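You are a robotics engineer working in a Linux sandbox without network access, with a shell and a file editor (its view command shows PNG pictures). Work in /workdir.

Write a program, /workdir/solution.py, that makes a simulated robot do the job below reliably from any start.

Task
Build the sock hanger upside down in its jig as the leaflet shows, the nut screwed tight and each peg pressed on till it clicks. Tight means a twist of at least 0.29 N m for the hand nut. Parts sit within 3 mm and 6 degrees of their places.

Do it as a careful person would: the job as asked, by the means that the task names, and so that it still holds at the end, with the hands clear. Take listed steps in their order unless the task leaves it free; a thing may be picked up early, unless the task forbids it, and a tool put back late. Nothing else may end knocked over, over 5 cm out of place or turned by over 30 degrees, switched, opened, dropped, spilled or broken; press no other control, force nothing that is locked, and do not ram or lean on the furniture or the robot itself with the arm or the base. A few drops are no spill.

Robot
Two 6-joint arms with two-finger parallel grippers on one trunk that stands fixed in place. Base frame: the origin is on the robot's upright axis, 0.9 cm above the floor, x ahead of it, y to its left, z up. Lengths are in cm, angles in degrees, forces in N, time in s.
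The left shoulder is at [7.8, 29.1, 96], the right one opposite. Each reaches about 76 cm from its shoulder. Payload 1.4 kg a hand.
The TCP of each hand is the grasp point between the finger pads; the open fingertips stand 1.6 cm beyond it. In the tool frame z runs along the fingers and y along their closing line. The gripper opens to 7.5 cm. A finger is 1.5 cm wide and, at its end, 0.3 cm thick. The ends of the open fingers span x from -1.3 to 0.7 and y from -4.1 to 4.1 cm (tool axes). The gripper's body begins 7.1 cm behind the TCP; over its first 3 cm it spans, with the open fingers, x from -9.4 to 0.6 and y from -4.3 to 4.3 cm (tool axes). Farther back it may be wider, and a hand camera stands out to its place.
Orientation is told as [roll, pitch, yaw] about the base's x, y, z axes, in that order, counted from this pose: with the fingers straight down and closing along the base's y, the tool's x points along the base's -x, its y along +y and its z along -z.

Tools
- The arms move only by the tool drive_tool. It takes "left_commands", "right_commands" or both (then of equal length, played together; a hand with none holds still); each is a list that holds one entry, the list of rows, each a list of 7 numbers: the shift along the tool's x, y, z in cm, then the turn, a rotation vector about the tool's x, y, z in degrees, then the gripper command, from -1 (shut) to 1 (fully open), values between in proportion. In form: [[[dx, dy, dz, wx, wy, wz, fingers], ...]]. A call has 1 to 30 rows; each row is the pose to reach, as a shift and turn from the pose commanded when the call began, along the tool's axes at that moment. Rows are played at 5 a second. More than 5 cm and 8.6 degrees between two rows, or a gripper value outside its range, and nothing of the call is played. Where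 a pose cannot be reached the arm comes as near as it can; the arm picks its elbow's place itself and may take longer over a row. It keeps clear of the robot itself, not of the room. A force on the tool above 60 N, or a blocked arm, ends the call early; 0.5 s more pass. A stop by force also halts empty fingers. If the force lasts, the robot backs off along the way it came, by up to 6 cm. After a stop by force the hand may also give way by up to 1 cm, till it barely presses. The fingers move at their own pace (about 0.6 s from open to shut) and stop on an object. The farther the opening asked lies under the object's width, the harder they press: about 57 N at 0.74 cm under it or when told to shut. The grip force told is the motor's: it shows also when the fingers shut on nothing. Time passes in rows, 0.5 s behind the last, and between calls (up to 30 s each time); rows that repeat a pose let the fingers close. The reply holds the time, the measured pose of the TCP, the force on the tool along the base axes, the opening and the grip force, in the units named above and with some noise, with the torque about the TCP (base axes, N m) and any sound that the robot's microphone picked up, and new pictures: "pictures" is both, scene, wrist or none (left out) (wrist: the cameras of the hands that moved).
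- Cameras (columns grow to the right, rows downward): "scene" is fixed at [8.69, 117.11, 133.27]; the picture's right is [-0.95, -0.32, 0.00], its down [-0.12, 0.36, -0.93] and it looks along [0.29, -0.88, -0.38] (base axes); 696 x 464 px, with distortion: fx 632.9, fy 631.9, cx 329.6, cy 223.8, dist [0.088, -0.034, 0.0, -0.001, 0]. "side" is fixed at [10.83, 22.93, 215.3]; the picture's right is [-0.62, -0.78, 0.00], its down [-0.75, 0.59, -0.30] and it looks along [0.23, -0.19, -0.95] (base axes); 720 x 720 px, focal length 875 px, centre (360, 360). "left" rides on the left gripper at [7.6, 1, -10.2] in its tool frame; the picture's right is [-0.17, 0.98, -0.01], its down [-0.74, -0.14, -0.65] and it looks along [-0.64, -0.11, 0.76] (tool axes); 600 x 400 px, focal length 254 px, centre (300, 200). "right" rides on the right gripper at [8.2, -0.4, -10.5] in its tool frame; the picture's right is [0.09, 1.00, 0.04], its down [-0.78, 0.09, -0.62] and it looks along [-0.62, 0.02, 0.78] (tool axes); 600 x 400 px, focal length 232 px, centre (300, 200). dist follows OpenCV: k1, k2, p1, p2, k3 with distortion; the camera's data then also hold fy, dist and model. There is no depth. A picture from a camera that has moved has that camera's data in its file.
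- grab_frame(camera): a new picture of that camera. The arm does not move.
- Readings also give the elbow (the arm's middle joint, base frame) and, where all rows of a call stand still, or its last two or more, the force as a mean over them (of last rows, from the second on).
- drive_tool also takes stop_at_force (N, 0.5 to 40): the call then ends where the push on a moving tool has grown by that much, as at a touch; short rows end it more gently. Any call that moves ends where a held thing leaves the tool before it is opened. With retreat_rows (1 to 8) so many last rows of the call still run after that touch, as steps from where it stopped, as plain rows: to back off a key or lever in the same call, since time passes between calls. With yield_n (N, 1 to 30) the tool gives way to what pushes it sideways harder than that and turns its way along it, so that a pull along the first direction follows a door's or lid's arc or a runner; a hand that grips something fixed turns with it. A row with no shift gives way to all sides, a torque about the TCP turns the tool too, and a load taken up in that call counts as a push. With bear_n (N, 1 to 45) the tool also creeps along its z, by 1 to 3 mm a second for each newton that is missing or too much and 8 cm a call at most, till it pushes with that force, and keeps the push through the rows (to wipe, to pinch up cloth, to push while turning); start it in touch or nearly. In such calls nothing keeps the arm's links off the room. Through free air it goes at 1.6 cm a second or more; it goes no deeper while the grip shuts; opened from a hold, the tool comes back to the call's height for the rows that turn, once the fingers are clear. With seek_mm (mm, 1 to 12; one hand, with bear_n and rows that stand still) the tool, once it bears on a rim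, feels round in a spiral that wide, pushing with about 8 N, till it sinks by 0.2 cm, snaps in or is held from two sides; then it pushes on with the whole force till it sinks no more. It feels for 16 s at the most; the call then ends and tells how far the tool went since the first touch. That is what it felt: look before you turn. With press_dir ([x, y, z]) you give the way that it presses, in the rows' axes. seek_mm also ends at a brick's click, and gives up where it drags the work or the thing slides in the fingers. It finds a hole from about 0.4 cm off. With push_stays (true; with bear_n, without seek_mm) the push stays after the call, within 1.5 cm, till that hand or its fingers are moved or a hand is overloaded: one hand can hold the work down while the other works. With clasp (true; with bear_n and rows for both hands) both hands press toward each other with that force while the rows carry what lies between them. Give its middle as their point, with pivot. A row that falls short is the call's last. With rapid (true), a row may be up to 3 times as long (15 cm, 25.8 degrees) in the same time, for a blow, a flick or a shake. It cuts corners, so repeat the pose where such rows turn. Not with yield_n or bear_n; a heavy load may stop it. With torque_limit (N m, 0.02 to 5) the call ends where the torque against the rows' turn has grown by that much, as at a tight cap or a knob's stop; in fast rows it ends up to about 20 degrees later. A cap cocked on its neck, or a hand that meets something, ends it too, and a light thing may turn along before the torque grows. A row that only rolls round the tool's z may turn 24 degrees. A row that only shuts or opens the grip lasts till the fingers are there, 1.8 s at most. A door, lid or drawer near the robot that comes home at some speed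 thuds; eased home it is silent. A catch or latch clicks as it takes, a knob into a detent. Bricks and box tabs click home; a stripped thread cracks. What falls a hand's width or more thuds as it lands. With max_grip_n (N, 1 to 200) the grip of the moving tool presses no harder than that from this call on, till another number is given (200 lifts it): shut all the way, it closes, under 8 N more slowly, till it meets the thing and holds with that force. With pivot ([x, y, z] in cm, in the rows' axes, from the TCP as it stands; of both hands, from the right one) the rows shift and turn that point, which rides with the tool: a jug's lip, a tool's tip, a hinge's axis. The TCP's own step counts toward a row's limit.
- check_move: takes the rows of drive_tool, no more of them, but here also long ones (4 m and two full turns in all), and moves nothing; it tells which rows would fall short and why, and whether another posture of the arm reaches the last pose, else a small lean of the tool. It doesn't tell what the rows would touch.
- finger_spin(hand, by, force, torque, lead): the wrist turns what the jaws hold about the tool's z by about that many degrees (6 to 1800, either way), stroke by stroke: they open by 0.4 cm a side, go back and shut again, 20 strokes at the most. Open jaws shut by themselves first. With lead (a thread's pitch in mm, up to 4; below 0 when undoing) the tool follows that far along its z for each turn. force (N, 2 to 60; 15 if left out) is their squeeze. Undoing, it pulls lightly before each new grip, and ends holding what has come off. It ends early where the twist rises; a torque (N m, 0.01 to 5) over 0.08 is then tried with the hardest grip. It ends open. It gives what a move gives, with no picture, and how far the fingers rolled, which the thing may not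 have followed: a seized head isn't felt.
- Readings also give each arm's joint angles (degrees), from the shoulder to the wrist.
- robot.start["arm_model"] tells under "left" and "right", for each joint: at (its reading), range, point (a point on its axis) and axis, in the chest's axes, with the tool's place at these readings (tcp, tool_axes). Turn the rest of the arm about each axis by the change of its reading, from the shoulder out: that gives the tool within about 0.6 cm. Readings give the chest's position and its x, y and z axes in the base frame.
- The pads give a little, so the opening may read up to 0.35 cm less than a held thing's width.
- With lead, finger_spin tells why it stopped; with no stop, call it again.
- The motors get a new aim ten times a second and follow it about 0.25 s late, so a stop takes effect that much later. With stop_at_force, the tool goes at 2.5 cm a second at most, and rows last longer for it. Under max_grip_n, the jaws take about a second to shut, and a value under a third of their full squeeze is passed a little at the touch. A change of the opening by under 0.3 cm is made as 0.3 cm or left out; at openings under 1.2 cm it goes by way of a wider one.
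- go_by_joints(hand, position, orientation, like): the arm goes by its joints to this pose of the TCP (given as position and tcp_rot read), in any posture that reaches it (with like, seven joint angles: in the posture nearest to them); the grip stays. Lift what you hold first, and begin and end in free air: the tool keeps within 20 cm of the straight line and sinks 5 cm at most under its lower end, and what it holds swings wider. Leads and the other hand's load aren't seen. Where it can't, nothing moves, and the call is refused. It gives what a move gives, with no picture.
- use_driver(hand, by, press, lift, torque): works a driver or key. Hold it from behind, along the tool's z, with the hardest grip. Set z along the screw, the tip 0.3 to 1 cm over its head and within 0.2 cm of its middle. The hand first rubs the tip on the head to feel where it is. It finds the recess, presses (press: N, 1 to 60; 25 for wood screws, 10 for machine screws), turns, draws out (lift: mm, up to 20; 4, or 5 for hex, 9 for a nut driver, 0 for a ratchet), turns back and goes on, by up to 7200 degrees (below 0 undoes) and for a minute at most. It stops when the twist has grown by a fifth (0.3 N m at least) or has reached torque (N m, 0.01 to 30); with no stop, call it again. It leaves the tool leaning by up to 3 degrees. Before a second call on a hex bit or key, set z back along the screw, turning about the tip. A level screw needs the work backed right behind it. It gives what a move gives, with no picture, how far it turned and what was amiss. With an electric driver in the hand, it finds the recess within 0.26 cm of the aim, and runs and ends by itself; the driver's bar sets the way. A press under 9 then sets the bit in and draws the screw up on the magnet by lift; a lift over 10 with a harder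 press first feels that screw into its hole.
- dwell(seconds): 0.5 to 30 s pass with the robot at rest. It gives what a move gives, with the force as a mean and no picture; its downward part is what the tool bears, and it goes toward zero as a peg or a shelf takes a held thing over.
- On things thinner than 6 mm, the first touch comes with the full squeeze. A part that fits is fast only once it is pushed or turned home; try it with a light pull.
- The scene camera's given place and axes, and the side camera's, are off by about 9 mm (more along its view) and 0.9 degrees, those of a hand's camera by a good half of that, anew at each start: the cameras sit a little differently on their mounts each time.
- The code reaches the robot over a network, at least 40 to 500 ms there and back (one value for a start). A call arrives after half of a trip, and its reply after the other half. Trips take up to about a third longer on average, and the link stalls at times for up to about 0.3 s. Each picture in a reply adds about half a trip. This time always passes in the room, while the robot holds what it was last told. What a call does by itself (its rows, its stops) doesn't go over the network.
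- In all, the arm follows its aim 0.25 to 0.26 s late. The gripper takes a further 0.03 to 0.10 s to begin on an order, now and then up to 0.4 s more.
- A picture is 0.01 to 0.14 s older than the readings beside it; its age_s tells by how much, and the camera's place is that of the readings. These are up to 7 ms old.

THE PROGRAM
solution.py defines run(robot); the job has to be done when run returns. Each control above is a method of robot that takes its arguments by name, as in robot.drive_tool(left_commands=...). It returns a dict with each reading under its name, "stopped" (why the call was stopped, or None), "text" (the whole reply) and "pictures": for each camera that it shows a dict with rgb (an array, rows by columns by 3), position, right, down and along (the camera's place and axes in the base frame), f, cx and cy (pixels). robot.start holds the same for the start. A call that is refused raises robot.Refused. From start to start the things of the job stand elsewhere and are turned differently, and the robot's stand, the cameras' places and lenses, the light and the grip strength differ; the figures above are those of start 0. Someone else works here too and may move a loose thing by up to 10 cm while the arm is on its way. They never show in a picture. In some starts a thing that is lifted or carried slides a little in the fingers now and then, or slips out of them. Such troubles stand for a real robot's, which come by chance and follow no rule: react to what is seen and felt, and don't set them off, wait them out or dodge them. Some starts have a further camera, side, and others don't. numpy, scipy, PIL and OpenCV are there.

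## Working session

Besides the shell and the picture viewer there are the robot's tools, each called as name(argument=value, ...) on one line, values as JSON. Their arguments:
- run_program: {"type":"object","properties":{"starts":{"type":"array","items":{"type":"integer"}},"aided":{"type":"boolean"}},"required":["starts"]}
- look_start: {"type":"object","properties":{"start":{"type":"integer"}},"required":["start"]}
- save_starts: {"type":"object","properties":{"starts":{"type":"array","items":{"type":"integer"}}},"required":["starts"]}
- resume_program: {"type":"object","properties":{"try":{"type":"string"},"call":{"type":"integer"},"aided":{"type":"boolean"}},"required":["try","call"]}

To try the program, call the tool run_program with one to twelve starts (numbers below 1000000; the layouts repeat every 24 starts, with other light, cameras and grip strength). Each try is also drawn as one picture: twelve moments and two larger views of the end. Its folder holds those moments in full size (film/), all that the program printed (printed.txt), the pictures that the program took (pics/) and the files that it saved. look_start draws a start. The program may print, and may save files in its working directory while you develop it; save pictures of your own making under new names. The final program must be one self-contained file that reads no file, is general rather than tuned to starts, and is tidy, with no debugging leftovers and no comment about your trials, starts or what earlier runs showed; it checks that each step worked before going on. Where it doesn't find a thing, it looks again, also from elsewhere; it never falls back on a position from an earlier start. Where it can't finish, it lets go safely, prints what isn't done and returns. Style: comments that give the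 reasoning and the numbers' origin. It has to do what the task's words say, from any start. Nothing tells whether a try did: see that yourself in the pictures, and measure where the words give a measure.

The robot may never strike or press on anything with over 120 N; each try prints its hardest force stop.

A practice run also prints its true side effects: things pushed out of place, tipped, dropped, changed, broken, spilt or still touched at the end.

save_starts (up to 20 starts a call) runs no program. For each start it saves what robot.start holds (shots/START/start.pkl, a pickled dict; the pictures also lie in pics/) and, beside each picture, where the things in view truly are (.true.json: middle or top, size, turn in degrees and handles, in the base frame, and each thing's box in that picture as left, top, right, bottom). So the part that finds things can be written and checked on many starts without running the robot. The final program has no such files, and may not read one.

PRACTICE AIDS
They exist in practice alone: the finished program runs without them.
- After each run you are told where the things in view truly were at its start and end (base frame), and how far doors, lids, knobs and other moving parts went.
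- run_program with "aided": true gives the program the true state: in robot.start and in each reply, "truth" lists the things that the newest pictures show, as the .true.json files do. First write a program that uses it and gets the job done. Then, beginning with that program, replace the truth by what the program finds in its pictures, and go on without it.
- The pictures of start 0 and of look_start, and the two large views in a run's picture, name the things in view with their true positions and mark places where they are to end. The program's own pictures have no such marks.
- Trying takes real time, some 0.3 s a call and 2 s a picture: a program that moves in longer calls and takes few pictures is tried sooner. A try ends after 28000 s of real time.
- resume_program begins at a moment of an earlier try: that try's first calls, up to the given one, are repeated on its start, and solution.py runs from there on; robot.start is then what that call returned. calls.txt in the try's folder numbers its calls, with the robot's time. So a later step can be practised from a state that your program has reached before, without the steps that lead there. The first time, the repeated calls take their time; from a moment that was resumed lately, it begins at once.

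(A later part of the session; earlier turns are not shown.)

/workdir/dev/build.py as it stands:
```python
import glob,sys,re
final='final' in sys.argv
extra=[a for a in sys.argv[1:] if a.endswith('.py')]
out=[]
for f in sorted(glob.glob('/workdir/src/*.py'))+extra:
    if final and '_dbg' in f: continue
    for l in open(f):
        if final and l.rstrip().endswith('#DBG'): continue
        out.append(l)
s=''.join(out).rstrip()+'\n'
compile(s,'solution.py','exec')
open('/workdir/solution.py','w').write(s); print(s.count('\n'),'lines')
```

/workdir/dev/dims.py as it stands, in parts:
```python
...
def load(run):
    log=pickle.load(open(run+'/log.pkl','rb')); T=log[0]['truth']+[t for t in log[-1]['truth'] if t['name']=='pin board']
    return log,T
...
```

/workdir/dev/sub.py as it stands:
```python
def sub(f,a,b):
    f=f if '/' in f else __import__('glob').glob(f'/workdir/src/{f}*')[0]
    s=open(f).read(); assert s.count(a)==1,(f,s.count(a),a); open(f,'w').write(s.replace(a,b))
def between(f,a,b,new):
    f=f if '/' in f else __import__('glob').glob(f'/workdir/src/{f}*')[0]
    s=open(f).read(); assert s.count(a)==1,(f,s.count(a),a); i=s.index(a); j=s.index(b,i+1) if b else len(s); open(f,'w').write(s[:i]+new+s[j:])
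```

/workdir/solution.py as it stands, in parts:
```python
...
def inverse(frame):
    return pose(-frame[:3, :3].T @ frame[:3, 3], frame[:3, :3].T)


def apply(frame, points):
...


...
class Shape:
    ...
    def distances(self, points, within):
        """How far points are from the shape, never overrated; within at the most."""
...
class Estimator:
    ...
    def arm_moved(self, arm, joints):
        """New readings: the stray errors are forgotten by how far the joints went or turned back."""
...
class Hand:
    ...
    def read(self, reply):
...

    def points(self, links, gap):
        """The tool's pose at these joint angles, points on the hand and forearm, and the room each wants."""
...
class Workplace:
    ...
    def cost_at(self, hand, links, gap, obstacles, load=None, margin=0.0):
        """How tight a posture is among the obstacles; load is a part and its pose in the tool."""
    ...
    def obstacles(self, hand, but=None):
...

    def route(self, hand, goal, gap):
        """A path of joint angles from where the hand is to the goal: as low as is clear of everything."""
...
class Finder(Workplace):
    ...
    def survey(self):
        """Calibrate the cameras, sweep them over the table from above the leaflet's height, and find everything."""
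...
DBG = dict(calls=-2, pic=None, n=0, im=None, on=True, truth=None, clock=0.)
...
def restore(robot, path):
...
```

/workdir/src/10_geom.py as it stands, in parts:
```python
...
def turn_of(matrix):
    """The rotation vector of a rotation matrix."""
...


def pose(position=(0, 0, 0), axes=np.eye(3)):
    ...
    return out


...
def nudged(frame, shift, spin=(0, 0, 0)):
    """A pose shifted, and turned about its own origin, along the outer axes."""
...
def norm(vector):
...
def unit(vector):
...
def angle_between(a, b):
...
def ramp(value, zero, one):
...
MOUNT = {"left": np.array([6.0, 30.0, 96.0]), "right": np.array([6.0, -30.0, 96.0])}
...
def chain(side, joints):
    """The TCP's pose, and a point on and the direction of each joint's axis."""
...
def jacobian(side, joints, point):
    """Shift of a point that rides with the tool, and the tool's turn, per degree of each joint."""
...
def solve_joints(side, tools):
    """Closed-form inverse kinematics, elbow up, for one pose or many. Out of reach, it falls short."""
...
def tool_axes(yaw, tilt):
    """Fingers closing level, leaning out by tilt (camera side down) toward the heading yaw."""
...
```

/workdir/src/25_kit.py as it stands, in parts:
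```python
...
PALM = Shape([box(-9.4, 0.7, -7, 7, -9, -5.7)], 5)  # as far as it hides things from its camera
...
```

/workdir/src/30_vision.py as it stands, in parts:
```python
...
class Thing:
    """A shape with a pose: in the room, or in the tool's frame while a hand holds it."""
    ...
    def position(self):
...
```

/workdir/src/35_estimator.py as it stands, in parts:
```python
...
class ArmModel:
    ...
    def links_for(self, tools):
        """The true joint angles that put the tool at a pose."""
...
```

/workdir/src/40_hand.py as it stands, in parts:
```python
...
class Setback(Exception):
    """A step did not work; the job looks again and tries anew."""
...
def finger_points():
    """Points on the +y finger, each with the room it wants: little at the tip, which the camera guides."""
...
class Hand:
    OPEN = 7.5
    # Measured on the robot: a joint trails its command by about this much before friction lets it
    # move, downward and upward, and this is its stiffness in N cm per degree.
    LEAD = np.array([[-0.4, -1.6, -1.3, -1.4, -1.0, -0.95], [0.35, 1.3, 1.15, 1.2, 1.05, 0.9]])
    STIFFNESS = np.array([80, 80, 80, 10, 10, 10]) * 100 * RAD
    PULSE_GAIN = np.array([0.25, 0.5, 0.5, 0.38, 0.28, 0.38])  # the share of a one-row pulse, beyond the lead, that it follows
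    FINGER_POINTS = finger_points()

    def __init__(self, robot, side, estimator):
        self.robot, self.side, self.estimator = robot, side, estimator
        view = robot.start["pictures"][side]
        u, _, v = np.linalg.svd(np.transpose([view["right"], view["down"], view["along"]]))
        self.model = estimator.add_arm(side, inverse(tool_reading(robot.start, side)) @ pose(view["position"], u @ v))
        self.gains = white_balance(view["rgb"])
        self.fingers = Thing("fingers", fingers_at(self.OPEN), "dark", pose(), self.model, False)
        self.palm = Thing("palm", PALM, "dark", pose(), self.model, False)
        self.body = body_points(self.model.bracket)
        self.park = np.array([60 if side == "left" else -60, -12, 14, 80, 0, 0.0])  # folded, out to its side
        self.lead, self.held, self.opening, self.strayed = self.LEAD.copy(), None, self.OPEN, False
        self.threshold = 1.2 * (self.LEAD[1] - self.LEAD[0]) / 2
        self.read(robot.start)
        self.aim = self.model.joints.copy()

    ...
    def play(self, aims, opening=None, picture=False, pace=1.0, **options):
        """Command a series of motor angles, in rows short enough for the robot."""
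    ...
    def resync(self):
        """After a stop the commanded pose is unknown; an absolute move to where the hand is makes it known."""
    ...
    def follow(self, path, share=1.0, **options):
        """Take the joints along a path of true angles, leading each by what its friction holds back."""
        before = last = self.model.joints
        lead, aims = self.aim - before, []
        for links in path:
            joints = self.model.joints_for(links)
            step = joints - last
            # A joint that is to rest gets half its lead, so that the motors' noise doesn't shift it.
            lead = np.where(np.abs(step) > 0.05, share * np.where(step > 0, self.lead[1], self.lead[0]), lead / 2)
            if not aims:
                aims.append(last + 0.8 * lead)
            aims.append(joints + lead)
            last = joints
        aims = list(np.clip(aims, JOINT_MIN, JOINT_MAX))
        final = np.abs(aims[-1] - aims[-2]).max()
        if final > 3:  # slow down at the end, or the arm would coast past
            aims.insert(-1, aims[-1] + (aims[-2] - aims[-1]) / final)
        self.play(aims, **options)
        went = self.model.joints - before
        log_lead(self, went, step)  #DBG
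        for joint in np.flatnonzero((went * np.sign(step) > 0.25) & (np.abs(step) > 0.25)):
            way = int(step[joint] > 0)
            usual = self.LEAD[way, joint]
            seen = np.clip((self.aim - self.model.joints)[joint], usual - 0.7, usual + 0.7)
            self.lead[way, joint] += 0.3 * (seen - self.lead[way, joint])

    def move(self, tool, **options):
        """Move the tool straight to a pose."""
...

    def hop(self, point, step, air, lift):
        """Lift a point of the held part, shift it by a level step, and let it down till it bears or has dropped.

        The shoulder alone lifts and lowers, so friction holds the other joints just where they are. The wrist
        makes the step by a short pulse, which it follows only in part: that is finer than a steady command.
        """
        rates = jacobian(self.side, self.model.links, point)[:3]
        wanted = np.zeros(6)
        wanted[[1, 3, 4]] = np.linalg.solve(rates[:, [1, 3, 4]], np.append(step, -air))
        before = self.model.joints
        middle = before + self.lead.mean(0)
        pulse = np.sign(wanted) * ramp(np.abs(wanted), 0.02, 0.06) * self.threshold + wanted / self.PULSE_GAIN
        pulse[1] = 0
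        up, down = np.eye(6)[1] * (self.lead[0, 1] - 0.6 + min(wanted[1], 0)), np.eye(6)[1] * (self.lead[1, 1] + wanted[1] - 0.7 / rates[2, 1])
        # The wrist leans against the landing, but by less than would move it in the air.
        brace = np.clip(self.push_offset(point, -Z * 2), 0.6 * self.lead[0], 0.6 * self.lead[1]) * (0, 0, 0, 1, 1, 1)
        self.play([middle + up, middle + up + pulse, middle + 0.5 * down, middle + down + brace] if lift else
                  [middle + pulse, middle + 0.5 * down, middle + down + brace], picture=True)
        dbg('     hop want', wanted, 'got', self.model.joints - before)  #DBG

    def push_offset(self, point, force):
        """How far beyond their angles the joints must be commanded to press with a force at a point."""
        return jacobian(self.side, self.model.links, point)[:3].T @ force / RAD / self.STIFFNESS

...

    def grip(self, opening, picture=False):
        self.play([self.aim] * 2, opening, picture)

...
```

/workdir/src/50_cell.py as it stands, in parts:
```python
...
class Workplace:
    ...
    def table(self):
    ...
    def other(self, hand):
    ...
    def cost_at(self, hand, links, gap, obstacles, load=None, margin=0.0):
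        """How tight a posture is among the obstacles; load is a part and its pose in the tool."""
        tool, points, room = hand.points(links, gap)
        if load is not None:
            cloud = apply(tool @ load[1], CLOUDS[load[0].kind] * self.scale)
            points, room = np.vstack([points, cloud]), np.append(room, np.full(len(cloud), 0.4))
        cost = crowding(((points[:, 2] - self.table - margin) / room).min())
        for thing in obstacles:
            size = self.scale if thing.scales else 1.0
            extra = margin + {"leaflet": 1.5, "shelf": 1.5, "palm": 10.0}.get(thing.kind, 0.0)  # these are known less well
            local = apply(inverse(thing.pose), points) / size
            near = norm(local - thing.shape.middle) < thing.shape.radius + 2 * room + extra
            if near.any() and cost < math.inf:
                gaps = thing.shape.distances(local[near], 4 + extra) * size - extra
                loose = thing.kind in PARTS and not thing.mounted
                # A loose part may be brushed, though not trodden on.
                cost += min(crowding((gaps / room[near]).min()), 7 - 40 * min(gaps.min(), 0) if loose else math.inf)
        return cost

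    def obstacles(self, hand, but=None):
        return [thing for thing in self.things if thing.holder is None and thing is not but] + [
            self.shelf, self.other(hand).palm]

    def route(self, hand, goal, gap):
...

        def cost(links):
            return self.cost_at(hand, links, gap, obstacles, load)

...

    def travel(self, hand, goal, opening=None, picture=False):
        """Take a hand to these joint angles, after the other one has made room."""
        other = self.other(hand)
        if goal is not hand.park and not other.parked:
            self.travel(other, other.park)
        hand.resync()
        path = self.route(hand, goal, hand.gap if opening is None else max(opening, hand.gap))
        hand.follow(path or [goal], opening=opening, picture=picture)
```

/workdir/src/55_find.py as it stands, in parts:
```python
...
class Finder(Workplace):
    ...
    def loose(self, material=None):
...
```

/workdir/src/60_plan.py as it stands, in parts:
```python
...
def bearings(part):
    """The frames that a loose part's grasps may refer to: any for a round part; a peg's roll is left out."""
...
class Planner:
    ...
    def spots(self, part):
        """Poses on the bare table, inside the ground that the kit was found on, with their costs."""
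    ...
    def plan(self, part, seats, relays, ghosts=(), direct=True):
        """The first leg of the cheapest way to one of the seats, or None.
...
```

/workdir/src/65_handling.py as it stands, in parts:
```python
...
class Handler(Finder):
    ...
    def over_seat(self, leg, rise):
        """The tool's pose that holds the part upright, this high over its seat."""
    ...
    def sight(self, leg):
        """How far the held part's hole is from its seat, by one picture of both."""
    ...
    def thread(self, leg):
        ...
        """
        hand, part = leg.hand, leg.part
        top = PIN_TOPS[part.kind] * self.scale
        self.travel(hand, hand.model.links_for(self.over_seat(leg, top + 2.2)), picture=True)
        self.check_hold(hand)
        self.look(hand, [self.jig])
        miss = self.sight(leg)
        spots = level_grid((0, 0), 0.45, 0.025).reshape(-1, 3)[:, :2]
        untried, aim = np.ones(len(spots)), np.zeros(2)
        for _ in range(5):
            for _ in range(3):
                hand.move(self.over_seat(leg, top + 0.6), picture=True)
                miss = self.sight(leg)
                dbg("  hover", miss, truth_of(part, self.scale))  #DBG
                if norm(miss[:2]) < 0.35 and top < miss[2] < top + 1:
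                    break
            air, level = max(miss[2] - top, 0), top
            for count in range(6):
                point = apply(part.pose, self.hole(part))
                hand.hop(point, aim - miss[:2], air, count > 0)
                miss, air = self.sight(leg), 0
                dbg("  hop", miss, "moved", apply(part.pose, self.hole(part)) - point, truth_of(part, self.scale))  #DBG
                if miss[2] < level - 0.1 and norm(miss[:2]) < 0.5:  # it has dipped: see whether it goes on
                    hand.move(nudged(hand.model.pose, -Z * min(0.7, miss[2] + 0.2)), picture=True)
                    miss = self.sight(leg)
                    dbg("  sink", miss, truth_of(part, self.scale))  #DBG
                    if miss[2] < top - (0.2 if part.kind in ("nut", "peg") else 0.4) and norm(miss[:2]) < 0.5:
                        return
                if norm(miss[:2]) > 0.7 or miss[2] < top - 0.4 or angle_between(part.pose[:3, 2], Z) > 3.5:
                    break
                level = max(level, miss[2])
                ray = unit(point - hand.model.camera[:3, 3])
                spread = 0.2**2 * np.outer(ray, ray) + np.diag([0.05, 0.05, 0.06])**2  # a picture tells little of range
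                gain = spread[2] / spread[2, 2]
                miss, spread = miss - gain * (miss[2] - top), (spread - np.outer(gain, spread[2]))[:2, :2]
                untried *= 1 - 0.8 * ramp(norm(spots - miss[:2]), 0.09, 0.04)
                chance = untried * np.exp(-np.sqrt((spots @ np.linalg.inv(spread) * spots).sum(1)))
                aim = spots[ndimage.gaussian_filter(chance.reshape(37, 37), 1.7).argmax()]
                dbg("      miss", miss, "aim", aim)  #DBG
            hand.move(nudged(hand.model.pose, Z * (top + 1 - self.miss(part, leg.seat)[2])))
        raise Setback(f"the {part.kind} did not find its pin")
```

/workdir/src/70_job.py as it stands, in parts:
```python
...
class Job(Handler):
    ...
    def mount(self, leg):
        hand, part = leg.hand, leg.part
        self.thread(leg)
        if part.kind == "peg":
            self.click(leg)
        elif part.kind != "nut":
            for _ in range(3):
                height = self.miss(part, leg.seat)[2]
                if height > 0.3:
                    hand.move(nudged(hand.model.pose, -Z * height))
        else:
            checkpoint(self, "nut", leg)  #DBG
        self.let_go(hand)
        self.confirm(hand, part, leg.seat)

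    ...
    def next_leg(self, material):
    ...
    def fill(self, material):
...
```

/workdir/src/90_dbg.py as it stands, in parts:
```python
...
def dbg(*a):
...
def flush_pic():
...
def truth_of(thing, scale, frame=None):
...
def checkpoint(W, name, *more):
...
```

```bash
cd /workdir && cat > dev/ck.py <<'E'
import sys,glob; sys.path.insert(0,'/workdir/dev')
G={'__name__':'<run_path>'}; exec(compile(''.join(open(f).read() for f in sorted(glob.glob('/workdir/src/*.py'))),'solution.py','exec'),G); globals().update({k:v for k,v in G.items() if k!='__name__'})
DBG['on']=False
E
cat > /tmp/t.py <<'E'
exec(open('/workdir/dev/ck.py').read())
W,=restore(None,'/workdir/runs/016_start5/survey.pkl')
L=[l.split() for l in open('/workdir/runs/016_start5/lead.txt')]
h=W.hands[1]
a=np.array(L[17][1:7],float)
W.estimator.arm_moved(h.model,a)
stop=np.array([-24.24,7.25,41.82,40.79,-12.7,74.99])-np.array([-24.59,-31.34,36.94,11.06,-25.52,66.3])
goal=stop+np.array([-24.4,-20.4,24.8,12.5,-10.9,-6.5])
print(stop,goal)
p=W.route(h,goal,7.5); print(p)
last=h.model.links
for q in p:
    for l in np.linspace(last,q,14):
        tool,pts,room=h.points(l,7.5)
        d=W.jig.shape.distances(apply(inverse(W.jig.pose),pts)/W.scale,9)
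        print(l,tool[:3,3],round(d.min(),2),apply(inverse(tool),pts[d.argmin()]),round(W.cost_at(h,l,7.5,W.obstacles(h)),2))
    last=q
E
python /tmp/t.py
```

```text
[ 0.35 38.59  4.88 29.73 12.82  8.69] [-24.05  18.19  29.68  42.23   1.92   2.19]
[array([-24.05,  18.19,  29.68,  42.23,   1.92,   2.19])]
[ 18.92  62.97 -45.95  58.8    0.1    0.18] [ 55.08 -12.86  82.64] 3.06 [ 0.55 -4.98 -2.2 ] 0.0
[ 15.62  59.53 -40.13  57.52   0.24   0.33] [ 54.71 -16.05  82.96] 3.72 [ 0.55 -3.9  -2.2 ] 0.0
[ 12.31  56.08 -34.32  56.25   0.38   0.49] [ 54.02 -19.16  83.25] 2.51 [ 0.55  3.81 -0.6 ] 0.0
[  9.01  52.64 -28.5   54.97   0.52   0.64] [ 53.01 -22.16  83.49] 0.59 [0.55 4.11 1.15] 0.0
[  5.7   49.19 -22.68  53.7    0.66   0.8 ] [ 51.71 -25.03  83.69] 1.67 [0.55 4.2  0.6 ] 0.0
[  2.39  45.75 -16.86  52.43   0.8    0.95] [ 50.12 -27.72  83.84] 2.72 [0.55 4.11 1.15] 0.0
[ -0.91  42.3  -11.04  51.15   0.94   1.11] [ 48.28 -30.21  83.94] 4.23 [-1.56  4.6  -1.3 ] 0.0
[-4.22 38.86 -5.23 49.88  1.08  1.26] [ 46.2  -32.48  84.  ] 5.87 [-3.15  4.6  -1.3 ] 0.0
[-7.52 35.41  0.59 48.6   1.22  1.42] [ 43.91 -34.49  84.  ] 8.98 [0.55 4.2  0.6 ] 0.0
[-10.83  31.97   6.41  47.33   1.36   1.57] [ 41.43 -36.23  83.94] 9.0 [-0.7   3.75  1.58] 0.0
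[-14.13  28.52  12.23  46.05   1.5    1.73] [ 38.81 -37.68  83.83] 9.0 [-0.7   3.75  1.58] 0.0
[-17.44  25.08  18.04  44.78   1.64   1.88] [ 36.06 -38.82  83.67] 9.0 [-0.7   3.75  1.58] 0.0
[-20.74  21.63  23.86  43.5    1.78   2.04] [ 33.23 -39.65  83.45] 9.0 [-0.7   3.75  1.58] 0.0
[-24.05  18.19  29.68  42.23   1.92   2.19] [ 30.34 -40.16  83.17] 9.0 [-0.7   3.75  1.58] 0.0
```

```bash
cd /workdir && tail -4 runs/016_start5/dbg.txt | cut -c1-900; grep -n "PICK\|laid\|SETBACK" runs/016_start5/dbg.txt | cut -c1-100;  grep -n "review teal \[39" runs/016_start5/dbg.txt | cut -c1-140; awk '/^PICK arm teal left \(-2.4, 0.22, 0, 12\) \[39/,/lifted/' runs/016_start5/dbg.txt | grep -v "prove\|review\|peg" | cut -c1-170 | head -30
cat > /tmp/t.py <<'E'
exec(open('/workdir/dev/ck.py').read())
for ck in ('teal1','teal2'):
  W,=restore(None,f'/workdir/runs/016_start3/{ck}.pkl')
  for s in W.seats['teal']:
    if s.part: continue
    for p in W.loose('teal'):
        t=time.time(); l=W.planner.plan(p,[s],True); print(s.pose(W.scale)[:2,3],p.position[:2],l and round(l.cost,1),l and W.planner.way,round(time.time()-t,1))
E
python /tmp/t.py
```

```text
   . t529.5 l travel<pick [21.92 19.93 83.08] lag [  0.2   8.4   6.5 -14.6   0.4  -1. ] F [-0.3, 0.5, 3.7] gap 2.88  ["left hand out of reach, approached as far as the arm can: row 12 (row 12: the arm would meet the robot's body; short by 0.9 cm and 0.0 degrees)", 'stops so far: 1, the hardest at 67 N']
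SETBACK the left arm stopped: out of reach
   . t530.5 l resync<recover<fill<run [22.35 19.68 83.1 ] lag [-0.  -0.1  0.1  1.1 -0.1 -0. ] F [0.5, -1.3, -0.1] gap 2.88  ['stops so far: 1, the hardest at 67 N']
   . t531.9 l move<recover [22.71 19.4  86.77] lag [ 0.  -1.3 -0.9  1.1 -0.   0.9] F [1.9, 0.1, -5.2] gap 2.88  ['stops so far: 1, the hardest at 67 N']
473:PICK arm teal left (-2.4, 0.22, 0, 34) [32.44 27.93 73.79] cost 1.9 seat
684:SETBACK the arm did not find its pin
751:  laid True TRUE-est [-0.29 -0.11 -0.07] tilt 0/0 yaw -91.0/-90 foot [73.7, 75.9]
752:PICK arm teal left (-2.4, 0.22, 0, 34) [28.89 19.72 73.82] cost 1.5 seat
965:SETBACK the arm did not find its pin
1035:  laid True TRUE-est [-0.26 -0.18 -0.1 ] tilt 0/0 yaw -90.0/-90 foot [73.7, 75.9]
1036:PICK arm teal left (-2.4, 0.22, 0, 34) [26.76 19.79 73.84] cost 1.5 seat
1331:PICK arm teal left (-2.4, 0.22, 0, 12) [39.31 17.46 73.82] cost 2.3 seat
1436:SETBACK the arm did not stay on its seat
2018:PICK arm teal left (-2.4, 0.22, 0, 12) [21.9  17.37 73.77] cost 2.2 seat
2020:SETBACK the left arm stopped: out of reach
255:      review teal [39.28 17.44 74.92] w 0.24 [(0.99, 0.95), (0.99, 0.91)] trust 0.2 bias 0.00
284:      review teal [39.3  17.4  74.89] w 0.26 [(1.0, 0.85), (0.98, 0.81)] trust 0.5 bias 0.01
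324:      review teal [39.39 17.43 74.82] w 0.22 [(0.93, 0.87), (0.95, 0.84)] trust 0.7 bias 0.02
345:      review teal [39.37 17.4  74.86] w 0.17 [(0.97, 0.86), (0.93, 0.82)] trust 0.9 bias 0.03
375:      review teal [39.35 17.39 74.9 ] w 0.12 [(0.94, 0.87), (0.93, 0.81)] trust 1.0 bias 0.03
394:      review teal [39.33 17.38 74.84] w 0.72 [(0.95, 0.84), (0.95, 0.78)] trust 1.7 bias 0.04
419:      review teal [39.36 17.42 74.86] w 0.20 [(1.0, 0.94), (0.93, 0.84)] trust 1.9 bias 0.09
490:      review teal [39.36 17.42 74.84] w 0.66 [(0.96, 0.83), (0.87, 0.69)] trust 2.0 bias 0.11
701:      review teal [39.36 17.43 74.81] w 1.01 [(0.86, 0.54), (0.71, 0.44)] trust 2.0 bias 0.20
738:      review teal [39.34 17.43 74.82] w 1.10 [(0.97, 0.81), (0.98, 0.66)] trust 2.0 bias 0.30
771:      review teal [39.32 17.44 74.83] w 1.09 [(1.0, 0.88), (0.98, 0.71)] trust 2.0 bias 0.30
982:      review teal [39.31 17.45 74.84] w 0.98 [(0.79, 0.62), (0.83, 0.5)] trust 2.0 bias 0.30
1018:      review teal [39.31 17.45 74.85] w 0.99 [(0.85, 0.55), (0.81, 0.49)] trust 2.0 bias 0.30
1054:      review teal [39.3  17.46 74.85] w 0.96 [(0.73, 0.48), (0.81, 0.49)] trust 2.0 bias 0.30
1346:      review teal [39.31 17.46 74.85] w 1.41 [(0.99, 0.88), (0.98, 0.8)] trust 2.0 bias 0.30
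PICK arm teal left (-2.4, 0.22, 0, 12) [39.31 17.46 73.82] cost 2.3 seat
   . t350.3 l travel<pick [37.35 19.53 78.4 ] lag [ 1.8 -2.  -0.8  0.5 -0.1  1.8] F [5.2, -3.3, -3.3] gap 2.81  ['stops so far: 1, the hardest at 67 N']
      v336 fingers dark sup 0.83 out 457 shown 0.61 sur 0.8 [ 0.    0.02 -0.02  0.06  0.    0.01 -0.  ]
      v336 jig wood sup 1.00 out 91 shown 0.12 sur 0.8 [-0.05  0.02 -0.05  0.06 -0.02 -0.11  0.  ]
      v336 nut dark sup 0.89 out 34 shown 0.48 sur 0.3 [-0.03  0.1  -0.01 -0.03  0.82 -0.04  0.  ]
      v336 nut dark sup 0.89 out 34 shown 0.48 sur 0.2 [ 0.    0.05  0.01  0.15  0.71 -0.04  0.  ]
      v336 arm teal sup 0.98 out 246 shown 0.78 sur 0.8 [ 0.05  0.02  0.    0.34 -0.33 -0.25  0.  ]
      v336 arm teal sup 0.99 out 315 shown 0.93 sur 0.5 [ 0.01 -0.01 -0.01  0.13  0.16 -0.09 -0.  ]
      v336 arm teal sup 1.00 out 244 shown 0.77 sur 0.8 [-0.03  0.06 -0.01 -0.27 -0.05 -0.04  0.  ]
   . t352.0 l move<pick [38.19 19.57 76.74] lag [ 1.3  0.9 -1.7 -0.3  2.2  0.9] F [-6.3, 1.7, 4.1] gap 2.81  ['stops so far: 1, the hardest at 67 N']
      v337 arm teal sup 1.00 out 356 shown 1.00 sur 1.3 [ 0.04  0.14 -0.02  0.4  -0.16  0.27  0.  ]
   . t353.2 l move<pick [37.37 19.87 76.72] lag [ 1.3 -2.1 -0.1  2.2  2.2 -0.8] F [7.3, -2.9, -4.8] gap 2.81  ['stops so far: 1, the hardest at 67 N']
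      v338 arm teal sup 0.99 out 324 shown 0.95 sur 0.7 [-0.04 -0.06  0.    0.05 -0.38  0.21 -0.  ]
   . t354.6 l move<pick [37.54 20.13 75.33] lag [ 1.1  1.1  0.3 -1.2  1.4 -0.8] F [0.3, 0.3, 8.7] gap 2.8  ['stops so far: 1, the hardest at 67 N']
   . t355.7 l move<settle [38.   19.79 75.58] lag [ 1.1 -1.9 -1.6 -0.8 -0.2 -0.7] F [1.0, 0.9, -5.5] gap 2.81  ['stops so far: 1, the hardest at 67 N']
   . t356.7 l move<settle [37.77 19.88 75.42] lag [ 1.1 -1.8 -0.   2.5  1.7 -0.5] F [7.1, -3.2, -4.1] gap 2.8  ['stops so far: 1, the hardest at 67 N']
   . t357.8 l move<settle [37.81 19.9  75.45] lag [ 1.2 -1.8 -2.2  2.5  1.6 -0.7] F [-0.6, 1.3, -5.2] gap 2.8  ['stops so far: 1, the hardest at 67 N']
  at grasp err [-0.17 -0.03 -0.24] TRUE-est [ 0.87  0.22 -0.37] tilt 90/1 yaw -58.0/-61 foot [73.7, 75.3]
   . t359.0 l grip<pick<fill [37.82 19.91 75.45] lag [ 1.2 -1.8 -2.1  2.3  1.6 -0.7] F [-0.6, 0.1, 0.3] gap 1.13  ['stops so far: 1, the hardest at 67 N']
   . t360.5 l move<pick [37.88 19.74 78.71] lag [ 0.6 -2.1 -2.1  2.9  0.6 -0.2] F [0.3, 1.7, -5.9] gap 1.12  ['stops so far: 1, the hardest at 67 N']
      v339 arm teal sup 0.54 out 206 shown 0.51 sur 4.4 [ 0.31 -0.53 -0.28 -4.6  -2.91 -0.1  -0.  ]
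      v339 arm teal sup 0.85 out 195 shown 0.51 sur 4.3 [ 0.53 -0.98 -0.86 -6.87 -4.64  0.16 -0.  ]
  lifted gap 1.12 TRUE-est [-0.12  0.6   0.37] tilt 89/8 yaw -63.0/-62 foot [77.0, 78.7]
[51.06 -5.6 ] [38.4   3.49] 12.5 [('l', (0.6, 0.22, 180, 44), array([38.,  3.]), 2.9), ('l', (0.6, 0.22, 180, 44), array([44., 12.]), 2.8), ('r', (-2.4, 0.22, 0, 24), array([44., 12.]), 2.6), ('r', (-2.4, 0.22, 0, 24), array([51., -6.]), 0.3)] 0.1
[51.06 -5.6 ] [31.64 18.23] 9.2 [('l', (-2.4, 0.22, 0, 0), array([32., 18.]), 0.9), ('l', (-2.4, 0.22, 0, 0), array([40., 16.]), 1.7), ('r', (-2.4, 0.22, 0, 34), array([40., 16.]), 2.3), ('r', (-2.4, 0.22, 0, 34), array([51., -6.]), 0.3)] 0.1
[51.06 -5.6 ] [27.07  2.93] 10.1 [('l', (-2.4, 0.22, 0, 24), array([27.,  3.]), 1.2), ('l', (-2.4, 0.22, 0, 24), array([44., 12.]), 2.1), ('r', (-2.4, 0.22, 0, 44), array([44., 12.]), 2.3), ('r', (-2.4, 0.22, 0, 44), array([51., -6.]), 0.4)] 0.1
[38.89 -6.26] [38.4   3.49] 2.0 [('r', (-2.4, 0.22, 180, 24), array([38.,  3.]), 1.5), ('r', (-2.4, 0.22, 180, 24), array([39., -6.]), 0.4)] 0.0
[38.89 -6.26] [31.64 18.23] 1.8 [('r', (-2.4, 0.22, 180, 34), array([32., 18.]), 1.4), ('r', (-2.4, 0.22, 180, 34), array([39., -6.]), 0.5)] 0.0
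[38.89 -6.26] [27.07  2.93] 1.8 [('r', (-2.4, 0.22, 180, 12), array([27.,  3.]), 1.4), ('r', (-2.4, 0.22, 180, 12), array([39., -6.]), 0.4)] 0.0
[ 39.55 -18.43] [38.4   3.49] 2.0 [('r', (-2.4, 0.22, 180, 24), array([38.,  3.]), 1.5), ('r', (-2.4, 0.22, 180, 24), array([ 40., -18.]), 0.4)] 0.0
[ 39.55 -18.43] [31.64 18.23] 1.8 [('r', (-2.4, 0.22, 180, 34), array([32., 18.]), 1.4), ('r', (-2.4, 0.22, 180, 34), array([ 40., -18.]), 0.5)] 0.0
[ 39.55 -18.43] [27.07  2.93] 1.8 [('r', (-2.4, 0.22, 180, 12), array([27.,  3.]), 1.4), ('r', (-2.4, 0.22, 180, 12), array([ 40., -18.]), 0.4)] 0.0
[51.12 -5.66] [39.74 16.07] None None 0.1
[51.12 -5.66] [ 28.13 -11.99] None None 0.1
[ 39.57 -18.42] [39.74 16.07] None None 0.1
[ 39.57 -18.42] [ 28.13 -11.99] None None 0.0
```

```bash
cd /workdir && cat dev/exp2.py | head -50; python - <<'E'
import pickle,numpy as np
np.set_printoptions(precision=2,suppress=True,linewidth=200)
for s in (3,5):
    L=pickle.load(open(f'/workdir/runs/013_start{s}/log.pkl','rb')); print(len(L)); print(L[0]); print(L[5])
E
```

```text
def both(robot, H, aims, **o):
    cmd = {}
    for h, A in zip(H, aims):
        s = inverse(chain(h.side, h.aim)[0]); rows = []
        for a in A:
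            m = s @ chain(h.side, a)[0]; rows.append([float(v) for v in (*m[:3, 3], *turn_of(m[:3, :3]), 1)])
        h.aim = A[-1]; cmd[h.side + '_commands'] = [rows]
    r = robot.drive_tool(**cmd, **o)
    for h in H: h.read(r)
    return r


def run(robot):
    DBG['on'] = False
    W = Workplace(robot); H = W.hands; rng = np.random.default_rng(int(robot.start['left_position'][0] * 100))
    L = np.array([.4, 1.45, 1.2, 1.3, 1.0, .9]); log = []
    for h, sg, tilt in zip(H, (1, -1), (10, 50)):
        h.follow([h.model.links_for(pose((42 + tilt / 6, 20 * sg, 93), tool_axes(-15 * sg, tilt)))])
    for i in range(110):
        mode = (0, 0, 0, 1)[i % 4]
        q = [h.model.joints.copy() for h in H]
        A = [L * rng.choice([-1, 1], 6) * (rng.uniform(0.8, 2.6, 6) if mode == 0 else rng.uniform(0.7, 1.7, 6)) * (rng.random(6) < 0.4) * (1.4, 1, 1, 1, 1, 1) for h in H]
        if any(norm(chain(h.side, a + b)[0][:3, 3] - chain(h.side, c)[0][:3, 3]) > 4.8 or np.abs(b[1:4].sum()) > 6 for h, a, b in zip(H, q, A) for c in (a, h.aim)): continue
        r = both(robot, H, [[a + b] * (1 + mode) + [a] for a, b in zip(q, A)])
        for k, h in enumerate(H): log.append((k, mode, q[k], A[k], h.model.joints - q[k], r[h.side + '_force'], r[h.side + '_moment'], r['clock']))
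        pickle.dump(log, open('log.pkl', 'wb'))
210
(0, 0, array([-15.08,  27.04,  -8.58,  61.74,  -0.15,  -0.27]), array([ 0.  , -0.  ,  2.74, -0.  , -0.96,  0.  ]), array([ 0.07, -0.07,  0.36, -0.19,  0.09,  0.07]), [-3.9, 1.0, -1.2], [0.0, -0.06, -0.03], 6.2)
(1, 1, array([12.2 , 10.6 , 27.1 ,  2.64,  2.49, -2.2 ]), array([ 0.58, -2.35,  0.  , -0.  , -0.  ,  0.86]), array([ 0.  , -0.46, -0.05,  0.01, -0.08,  0.02]), [-1.5, 0.5, -0.5], [0.03, -0.02, -0.04], 9.0)
212
(0, 0, array([-14.15,  27.23,  -7.85,  61.22,  -0.08,  -0.15]), array([ 0.  , -0.  , -0.  , -1.29,  2.42, -0.  ]), array([ 0.07, -0.07,  0.  , -0.34,  0.14,  0.37]), [1.6, 0.2, 1.0], [0.03, 0.0, -0.06], 5.8)
(1, 0, array([12.4 , 12.08, 27.83,  3.33,  2.18, -2.33]), array([ 0.  ,  0.  ,  2.86,  1.29, -0.  , -1.75]), array([ 0.01, -0.04,  1.24,  0.11,  0.06, -0.26]), [-0.5, -1.7, -1.3], [-0.02, 0.02, 0.05], 7.9)
```

```bash
cd /workdir && python - <<'E'
import pickle,numpy as np
np.set_printoptions(precision=2,suppress=True,linewidth=250)
L=sum([pickle.load(open(f'/workdir/runs/013_start{s}/log.pkl','rb')) for s in (3,5)],[])
A=np.array([l[3] for l in L]); G=np.array([l[4] for l in L]); M=np.array([l[1] for l in L])
Ld=np.array([.56,1.45,1.2,1.3,1.0,.9])
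for j in range(6):
    z=(A[:,j]==0)&(M==0); out=['J%d idle sd %.2f |'%(j+1,G[z,j].std())]
    for lo,hi in ((.8,1.15),(1.15,1.5),(1.5,1.85),(1.85,2.2),(2.2,2.6)):
        m=(M==0)&(abs(A[:,j])>lo*Ld[j])&(abs(A[:,j])<=hi*Ld[j]); g=G[m,j]*np.sign(A[m,j])
        out.append('%.1f: %.2f±%.2f'%(abs(A[m,j]).mean(),g.mean(),g.std()))
    # coupling on idle
    X=np.sign(A[z])*np.maximum(abs(A[z])-Ld,0); c=np.linalg.lstsq(X,G[z,j],rcond=None)[0]
    print(*out,'| coupling',c,'res %.2f'%(G[z,j]-X@c).std())
E
```

```text
J1 idle sd 0.06 | 0.5: -0.00±0.07 0.7: 0.01±0.07 0.9: 0.03±0.06 1.1: 0.10±0.10 1.3: 0.15±0.12 | coupling [ 0.    0.01 -0.   -0.   -0.    0.  ] res 0.06
J2 idle sd 0.04 | 1.4: 0.02±0.07 1.9: 0.02±0.07 2.4: 0.12±0.22 2.9: 0.23±0.22 3.5: 0.56±0.42 | coupling [-0.01  0.   -0.01 -0.   -0.   -0.  ] res 0.04
J3 idle sd 0.07 | 1.2: 0.08±0.19 1.6: 0.13±0.23 2.0: 0.35±0.28 2.5: 0.37±0.28 2.9: 0.68±0.33 | coupling [ 0.01  0.02 -0.    0.03 -0.   -0.  ] res 0.07
J4 idle sd 0.09 | 1.3: 0.03±0.09 1.7: 0.05±0.10 2.1: 0.11±0.11 2.6: 0.36±0.18 3.1: 0.51±0.19 | coupling [ 0.   -0.01 -0.    0.   -0.03  0.01] res 0.09
J5 idle sd 0.06 | 1.0: 0.01±0.07 1.3: 0.03±0.07 1.7: 0.07±0.07 2.0: 0.16±0.09 2.4: 0.23±0.13 | coupling [-0.01 -0.    0.01  0.01  0.   -0.01] res 0.06
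J6 idle sd 0.06 | 0.9: 0.01±0.05 1.2: 0.04±0.07 1.5: 0.13±0.11 1.8: 0.28±0.12 2.2: 0.40±0.11 | coupling [ 0.   -0.    0.01  0.    0.    0.  ] res 0.06
```

```bash
cd /workdir && cat > /tmp/e.py <<'E'
exec(open('/workdir/dev/sub.py').read())
# hand
sub('40','''    FINGER_POINTS = finger_points()
''','''    PULSE_SCATTER = np.array([0.09, 0.25, 0.25, 0.14, 0.08, 0.1])
    FINGER_POINTS = finger_points()
''')
sub('40',"self.threshold = 1.2 * (self.LEAD[1] - self.LEAD[0]) / 2","self.threshold = 1.2 * self.LEAD  # the pulse that just moves a joint")
sub('40','''        self.lead, self.held,''','''        self.berth = Thing("berth", PALM, "dark", chain(side, self.park)[0], scales=False)
        self.lead, self.held,''')
sub('40','''            lead = np.where(np.abs(step) > 0.05, share * np.where(step > 0, self.lead[1], self.lead[0]), lead / 2)
            if not aims:
''','''            lead, former = np.where(np.abs(step) > 0.05, share * np.where(step > 0, self.lead[1], self.lead[0]), lead / 2), lead
            if not aims or np.abs(lead - former).max() > 1.5:
''')
between('40','    def hop(self','    def push_offset','''    def pulse(self, wanted):
        """Make small steps by a short pulse, which the joints follow only in part: that is finer than a steady command."""
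        before, way = self.model.joints, ((wanted > 0).astype(int), np.arange(6))
        share = ramp(np.abs(wanted), 0.02, 0.06)
        self.play([before + share * self.threshold[way] + wanted / self.PULSE_GAIN, before + wanted + self.lead.mean(0)])
        short = wanted - (self.model.joints - before)
        self.threshold[way] += share * np.clip(0.4 * short / self.PULSE_GAIN, -0.3, 0.3)
        self.threshold = self.LEAD * np.clip(self.threshold / self.LEAD, 0.6, 2.4)
        dbg('     pulse want', wanted, 'got', self.model.joints - before)  #DBG

    def lift(self, step):
        """Raise the hand a little by the shoulder alone; friction holds the other joints just where they are."""
        before = self.model.joints
        aim = before + self.lead.mean(0)
        aim[1] = before[1] + self.lead[0, 1] - step
        self.play([aim])
        self.lead[0, 1] += 0.6 * (np.clip((aim - self.model.joints)[1], -3.5, -0.8) - self.lead[0, 1])

    def line_up(self, point, target):
        """Bring a point of the tool to where the shoulder alone will let it down on the target."""
        for count in range(10):
            at = apply(self.model.pose, point)
            rates = jacobian(self.side, self.model.links, at)[:3]
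            landing = np.eye(3)[:2] - np.outer(rates[:2, 1] / rates[2, 1], Z)
            miss, effects = landing @ (target - at), landing @ rates
            dbg('     line', -miss, 'air %.2f' % (at - target)[2])  #DBG
            options = []
            for pair in map(list, itertools.combinations((0, 2, 3, 4, 5), 2)):
                wanted = np.zeros(6)
                wanted[pair] = np.linalg.lstsq(effects[:, pair], miss, rcond=0.03)[0]
                scatter = (self.PULSE_SCATTER * ramp(np.abs(wanted), 0.02, 0.06) + 0.3 * np.abs(wanted)) * norm(effects.T)
                options.append((norm(np.hstack([scatter, miss - effects @ wanted, 0.05 * wanted])), wanted))
            wanted = min(options, key=lambda option: option[0])[1]
            wanted /= max(1, norm(wanted))
            air = (at - target)[2] + min(rates[2] @ wanted, 0)
            if air < 0.1:
                self.lift((air - 0.3) / rates[2, 1])
            elif norm(miss) > 0.03 + 0.003 * count:
                self.pulse(wanted)
            else:
                break

    def shaken(self, aim, strength):
        """Rows that shake the wrist about a command: that frees its friction, so a part can centre itself."""
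        return [aim + strength * self.LEAD[1] * (0, 0, 0, pitch, swivel, pitch) for pitch, swivel in
                ((1, 0), (-1, 1), (1, -1), (-1, 1), (0, -1), (0, 0))]

    def land(self, point, target):
        """Let a point of the tool down by the shoulder, till it bears on the target or has dropped past it."""
        at = apply(self.model.pose, point)
        middle = self.model.joints + self.lead.mean(0)
        down = np.eye(6)[1] * (self.lead[1, 1] + ((target - at)[2] - 0.7) / jacobian(self.side, self.model.links, at)[2, 1])
        # The wrist leans against the landing, but by less than would move it in the air.
        brace = np.clip(self.push_offset(at, -Z * 2), 0.6 * self.lead[0], 0.6 * self.lead[1]) * (0, 0, 0, 1, 1, 1)
        self.play([middle + 0.5 * down, middle + down, middle + down + brace] + self.shaken(middle + down + brace, 1.5), picture=True)

    def sink(self, point, force, depth, strength):
        """Push a point of the tool straight down with a light force, shaking the wrist."""
        step = self.model.links_for(nudged(self.model.pose, -Z * depth)) - self.model.links
        lead = np.where(step > 0, self.lead[1], self.lead[0]) * ramp(np.abs(step), 0, 0.2) * (0, 1, 1, 0.5, 0, 0)
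        aim = self.model.joints + step + lead + self.push_offset(apply(self.model.pose, point), -Z * force)
        self.play([aim] + self.shaken(aim, strength), picture=True)

''')
# cell
sub('50','''"palm": 10.0}''','''"berth": 10.0}''')
sub('50','self.other(hand).palm]','self.other(hand).berth]')
between('50','        def cost(links):','    def travel','''        def cost(links, margin=0.0):
            return self.cost_at(hand, links, gap, obstacles, load, margin)

        def climb(links, height, back):
            """Joint angles along a straight line up to a height above the table."""
            tool = chain(hand.side, links)[0]
            inward = unit((MOUNT[hand.side] - tool[:3, 3]) * (1, 1, 0))
            shift = Z * max(0, self.table + height - tool[2, 3]) + back * inward
            shares = np.linspace(0, 1, math.ceil(norm(shift) / 3.5) + 1)[1:]
            return [links] + [np.clip(solve_joints(hand.side, nudged(tool, shift * share)), *inside) for share in shares]

        ends = max(min(cost(start), 20), cost(goal))
        best = None
        for back, height in itertools.product((0, 5, -5), (0, 9, 13, 16, 19, 23, 27)):
            up, down = climb(start, height, back), climb(goal, height, back)[::-1]
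            count = int((np.abs(down[0] - up[-1]) / (2, 2, 3, 4, 5, 8)).max()) + 2
            # At speed the hand strays from its path by up to 2 cm.
            checks = itertools.chain((cost(links, 2.0 if count > 4 else 0.7) for links in np.linspace(up[-1], down[0], count)),
                                     (cost(links) - ends for way in (up, down[::-1]) for a, b in zip(way, way[1:])
                                      for links in np.linspace(a, b, 4)[1:]))
            worst = 0.0
            for value in checks:
                worst = max(worst, value)
                if worst >= (best[0] if best else math.inf):
                    break
            else:
                best = worst, up[1:] + down
                if worst < 0.01:
                    break
        if best is None:
            raise Setback(f"no clear way for the {hand.side} arm")
        return best[1]

''')
sub('50','''            self.travel(other, other.park)
''','''            self.travel(other, other.park)
        if goal is not hand.park:
            other.rest()
''')
sub('40','''    def grip(self''','''    def rest(self):
        """A stop of the other arm sets this one's command to its readings too; so make it that already."""
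        self.resync()
        if np.abs(self.aim - self.model.joints).max() > 0.3:
            self.play([self.model.joints])

    def grip(self''')
between('65','        for _ in range(5):\n            for _ in range(3):',None,'''        for _ in range(5):
            for _ in range(3):
                hand.move(nudged(self.over_seat(leg, top + 0.6), bias), picture=True)
                miss = self.sight(leg)
                dbg("  hover", miss, truth_of(part, self.scale))  #DBG
                if norm((miss - bias)[:2]) < 0.4 and miss[2] < top + 1.2:
                    break
            for _ in range(6):
                hole = apply(part.frame, self.hole(part))
                target = apply(leg.seat.pose(self.scale), self.hole(part)) + bias + (*aim, top)
                hand.line_up(hole, target)
                hand.land(hole, target)
                miss = self.sight(leg)
                dbg("  land", miss, "want", bias + (*aim, top), truth_of(part, self.scale))  #DBG
                if miss[2] < top + bias[2] - 0.08 and norm(miss[:2]) < 0.5:  # it has dipped: see whether it goes on
                    hand.sink(hole, 2, 0.4, 2)
                    miss = self.sight(leg)
                    dbg("  sink", miss, truth_of(part, self.scale))  #DBG
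                    if miss[2] < top + bias[2] - 0.25 and norm(miss[:2]) < 0.5:
                        return
                if norm(miss[:2]) > 0.7 or abs(miss[2] - top) > 0.4 or angle_between(part.pose[:3, 2], Z) > 3.5:
                    break
                ray = unit(target - hand.model.camera[:3, 3])
                spread = 0.2**2 * np.outer(ray, ray) + np.diag([0.05, 0.05, 0.06])**2  # a picture tells little of range
                gain = spread[2] / spread[2, 2]
                levels.append(miss[2] - top)
                bias, spread = gain * np.median(levels), (spread - np.outer(gain, spread[2]))[:2, :2]
                untried *= 1 - 0.8 * ramp(norm(spots - (miss - gain * levels[-1])[:2]), 0.09, 0.04)
                chance = untried * np.exp(-np.sqrt((spots @ np.linalg.inv(spread) * spots).sum(1)))
                aim = spots[ndimage.gaussian_filter(chance.reshape(37, 37), 1.7).argmax()]
            hand.move(nudged(hand.model.pose, Z * (top + 1 - self.miss(part, leg.seat)[2])))
        raise Setback(f"the {part.kind} did not find its pin")

''')
sub('65',"untried, aim = np.ones(len(spots)), np.zeros(2)","untried, aim, levels, bias = np.ones(len(spots)), np.zeros(2), [], np.zeros(3)")
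sub('70','''                if height > 0.3:
                    hand.move(nudged(hand.model.pose, -Z * height))
''','''                if height > 0.3:
                    hand.sink(Z, 2, height, 2.5)
                    miss = self.sight(leg)
                    dbg("  seat", miss, truth_of(part, self.scale))  #DBG
''')
E
python /tmp/e.py && cat > dev/run1.py <<'E'


def run(robot):
    try:
        W = Job(robot); W.survey()
        dbg('SURVEY', round(W.scale, 3), [(p.material, round(p.trust, 1), round(p.bias, 2)) for p in W.loose()]); checkpoint(W, 'survey')
        h = W.hands[0]; m = inverse(chain(h.side, h.aim)[0]) @ pose((21.9, 19.9, 78), tool_axes(-89, 12))
        r = robot.check_move(left_commands=[[[float(v) for v in (*m[:3, 3], *turn_of(m[:3, :3]), 1)]]]); dbg('CHECK', {k: v for k, v in r.items() if k != 'truth'})
        for m in ('teal', 'orange', 'dark', 'yellow'): W.fill(m)
    finally:
        flush_pic()
E
python dev/build.py dev/run1.py; cat > /tmp/t.py <<'E'
exec(open('/workdir/dev/ck.py').read())
W,=restore(None,f'/workdir/runs/016_start3/teal2.pkl')
for h in W.hands: h.berth=Thing("berth", PALM, "dark", chain(h.side, h.park)[0], scales=False)
l=W.next_leg('teal'); print(W.planner.way)
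h=l.hand; t=time.time(); p=W.route(h,h.model.links_for(nudged(bearings(l.part)[l.bearing]@l.grasp.tool,Z*3.5)),3); print([chain(h.side,q)[0][:3,3] for q in p],time.time()-t)
h=W.hands[0]; t=time.time(); p=W.route(h,h.park,3); print([chain(h.side,q)[0][:3,3] for q in p],time.time()-t)
E
python /tmp/t.py
```

```text
2070 lines
[('r', (-2.4, 0.22, 0, 44), array([40., 16.]), 1.6), ('r', (-2.4, 0.22, 0, 44), array([51., -6.]), 0.4)]
[array([36.48, 16.35, 83.45]), array([36.48, 16.35, 81.48]), array([36.48, 16.35, 79.51])] 0.1115877628326416
[array([40.37, -7.89, 90.45]), array([ 16.1 ,  47.49, 102.56])] 0.09797501564025879
```

run_program(starts=[3,5], aided=true)

```text
start 3: the program crashed; ended at 1245 s after 683 calls; force stops 0; side effects: hanger hub tipped; hanger nut on the floor; hanger hub was pushed out of place; picture: runs/017_start3/film.png
truly, at the start (base frame, cm): hanger arm middle [31.9, 18.1, 75.6], turned -89.0 degrees; hanger arm middle [41.1, 18.1, 75.6], turned 93.0 degrees; hanger arm middle [27.2, 2.9, 75.6], turned -84.0 degrees; hanger arm middle [38.6, 3.4, 75.6], turned 167.0 degrees; clamp disc middle [61.9, 6.8, 75.0], turned 38.0 degrees; swivel peg middle [38.4, -27.2, 75.3], turned -108.0 degrees; swivel peg middle [58.3, -43.1, 75.3], turned 177.0 degrees; swivel peg middle [51.4, -36.0, 75.7], turned -6.0 degrees; swivel peg middle [64.4, -17.1, 75.3], turned 169.0 degrees; swivel peg middle [63.9, -12.8, 75.3], turned 7.0 degrees; swivel peg middle [52.9, -52.1, 75.3], turned -111.0 degrees; swivel peg middle [29.8, -27.2, 75.3], turned 75.0 degrees; swivel peg middle [36.1, -32.9, 76.2], turned -38.0 degrees; hand nut middle [66.4, -32.5, 75.9], turned 64.0 degrees; swivel peg middle [32.5, -37.6, 75.3],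 turned 175.0 degrees; hanger hub middle [45.4, -12.1, 80.4], turned -87.0 degrees
truly, at the end (base frame, cm): hanger arm middle [34.4, -15.8, 79.9], turned -144.0 degrees; hanger arm middle [49.6, -6.6, 76.3], turned -65.0 degrees; hanger arm middle [39.0, 7.4, 75.4], turned 62.0 degrees; hanger arm middle [36.0, -4.5, 83.7], turned 117.0 degrees; clamp disc middle [38.8, -12.0, 85.7], turned -78.0 degrees; swivel peg middle [36.3, 8.1, 75.4], turned 60.0 degrees; swivel peg middle [58.3, -43.1, 75.3], turned 177.0 degrees; swivel peg middle [51.4, -36.0, 75.7], turned -6.0 degrees; swivel peg middle [64.4, -17.1, 75.3], turned 169.0 degrees; swivel peg middle [63.9, -12.8, 75.3], turned 7.0 degrees; swivel peg middle [52.9, -52.1, 75.3], turned -111.0 degrees; swivel peg middle [29.8, -27.2, 75.3], turned 75.0 degrees; swivel peg middle [36.1, -32.9, 76.2], turned -38.0 degrees; hand nut middle [-23.2, -33.2, 1.6], turned 91.0 degrees; swivel peg middle [32.5, -37.6, 75.3], turned 175.0 degrees; hanger hub middle [41.8, -11.9, 84.0], turned -99.0 degrees
Traceback (most recent call last):
  File "solution.py", line 2068, in run
    for m in ('teal', 'orange', 'dark', 'yellow'): W.fill(m)
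                                                   ~~~~~~^^^
  File "solution.py", line 1953, in fill
    self.mount(leg)
    ~~~~~~~~~~^^^^^
  File "solution.py", line 1908, in mount
    self.click(leg)
    ~~~~~~~~~~^^^^^
  File "solution.py", line 1899, in click
    hand.play([hand.model.joints + hand.push_offset(part.position, -Z * force)], picture=True)
    ~~~~~~~~~^^^^^^^^^^^^^^^^^^^^^^^^^^^^^^^^^^^^^^^^^^^^^^^^^^^^^^^^^^^^^^^^^^^^^^^^^^^^^^^^^
  File "solution.py", line 856, in play
    raise Setback(f"the {self.side} arm stopped: {self.reply['stopped'] or 'out of reach'}")
<run_path>.Setback: the right arm stopped: stopped in row 1 (right hand): the arm was blocked; the commanded pose is now the measured one

start 5: the program crashed; ended at 1622 s after 1090 calls; force stops 0; side effects: none; picture: runs/017_start5/film.png
truly, at the start (base frame, cm): hanger arm middle [21.6, 17.2, 74.8], turned -89.0 degrees; hanger arm middle [32.6, 8.6, 74.8], turned 7.0 degrees; hanger arm middle [39.1, 17.3, 74.8], turned -62.0 degrees; hanger arm middle [32.3, 27.8, 74.8], turned -90.0 degrees; clamp disc middle [55.8, -14.6, 74.1], turned -15.0 degrees; swivel peg middle [27.6, -40.9, 74.9], turned 177.0 degrees; swivel peg middle [56.8, -20.9, 74.5], turned 29.0 degrees; swivel peg middle [42.1, -36.6, 75.4], turned -56.0 degrees; swivel peg middle [53.5, -33.9, 74.5], turned -70.0 degrees; swivel peg middle [25.9, -14.6, 75.4], turned 179.0 degrees; swivel peg middle [26.5, -8.9, 75.5], turned -97.0 degrees; swivel peg middle [31.6, -50.7, 74.5], turned -101.0 degrees; swivel peg middle [47.3, -33.6, 74.9], turned 11.0 degrees; hand nut middle [26.3, -0.3, 76.0], turned 60.0 degrees; swivel peg middle [42.8, -40.8, 75.4], turned -24.0 degrees;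 hanger hub middle [38.9, -7.7, 79.9], turned -91.0 degrees
truly, at the end (base frame, cm): hanger arm middle [45.6, -1.1, 82.8], turned 45.0 degrees; hanger arm middle [32.4, -1.1, 82.8], turned 135.0 degrees; hanger arm middle [32.1, -14.1, 82.8], turned -137.0 degrees; hanger arm middle [45.2, -14.7, 82.8], turned -49.0 degrees; clamp disc middle [38.9, -7.7, 83.4], turned 17.0 degrees; swivel peg middle [27.6, -40.9, 74.9], turned 177.0 degrees; swivel peg middle [56.8, -20.9, 74.5], turned 29.0 degrees; swivel peg middle [42.1, -36.6, 75.4], turned -56.0 degrees; swivel peg middle [53.5, -33.9, 74.5], turned -70.0 degrees; swivel peg middle [25.9, -14.6, 75.4], turned 179.0 degrees; swivel peg middle [26.5, -8.9, 75.5], turned -97.0 degrees; swivel peg middle [43.5, 15.3, 74.5], turned -120.0 degrees; swivel peg middle [47.3, -33.6, 74.9], turned 11.0 degrees; hand nut middle [38.9, -7.7, 85.8], turned 32.0 degrees; swivel peg middle [42.8, -40.8, 75.4], turned -24.0 degrees; hanger hub middle [38.9, -7.7, 79.9], turned -92.0 degrees
Traceback (most recent call last):
  File "solution.py", line 2068, in run
    for m in ('teal', 'orange', 'dark', 'yellow'): W.fill(m)
                                                   ~~~~~~^^^
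  File "solution.py", line 1953, in fill
    self.mount(leg)
    ~~~~~~~~~~^^^^^
  File "solution.py", line 1906, in mount
    self.thread(leg)
    ~~~~~~~~~~~^^^^^
  File "solution.py", line 1854, in thread
    raise Setback(f"the {part.kind} did not find its pin")
<run_path>.Setback: the peg did not find its pin
```

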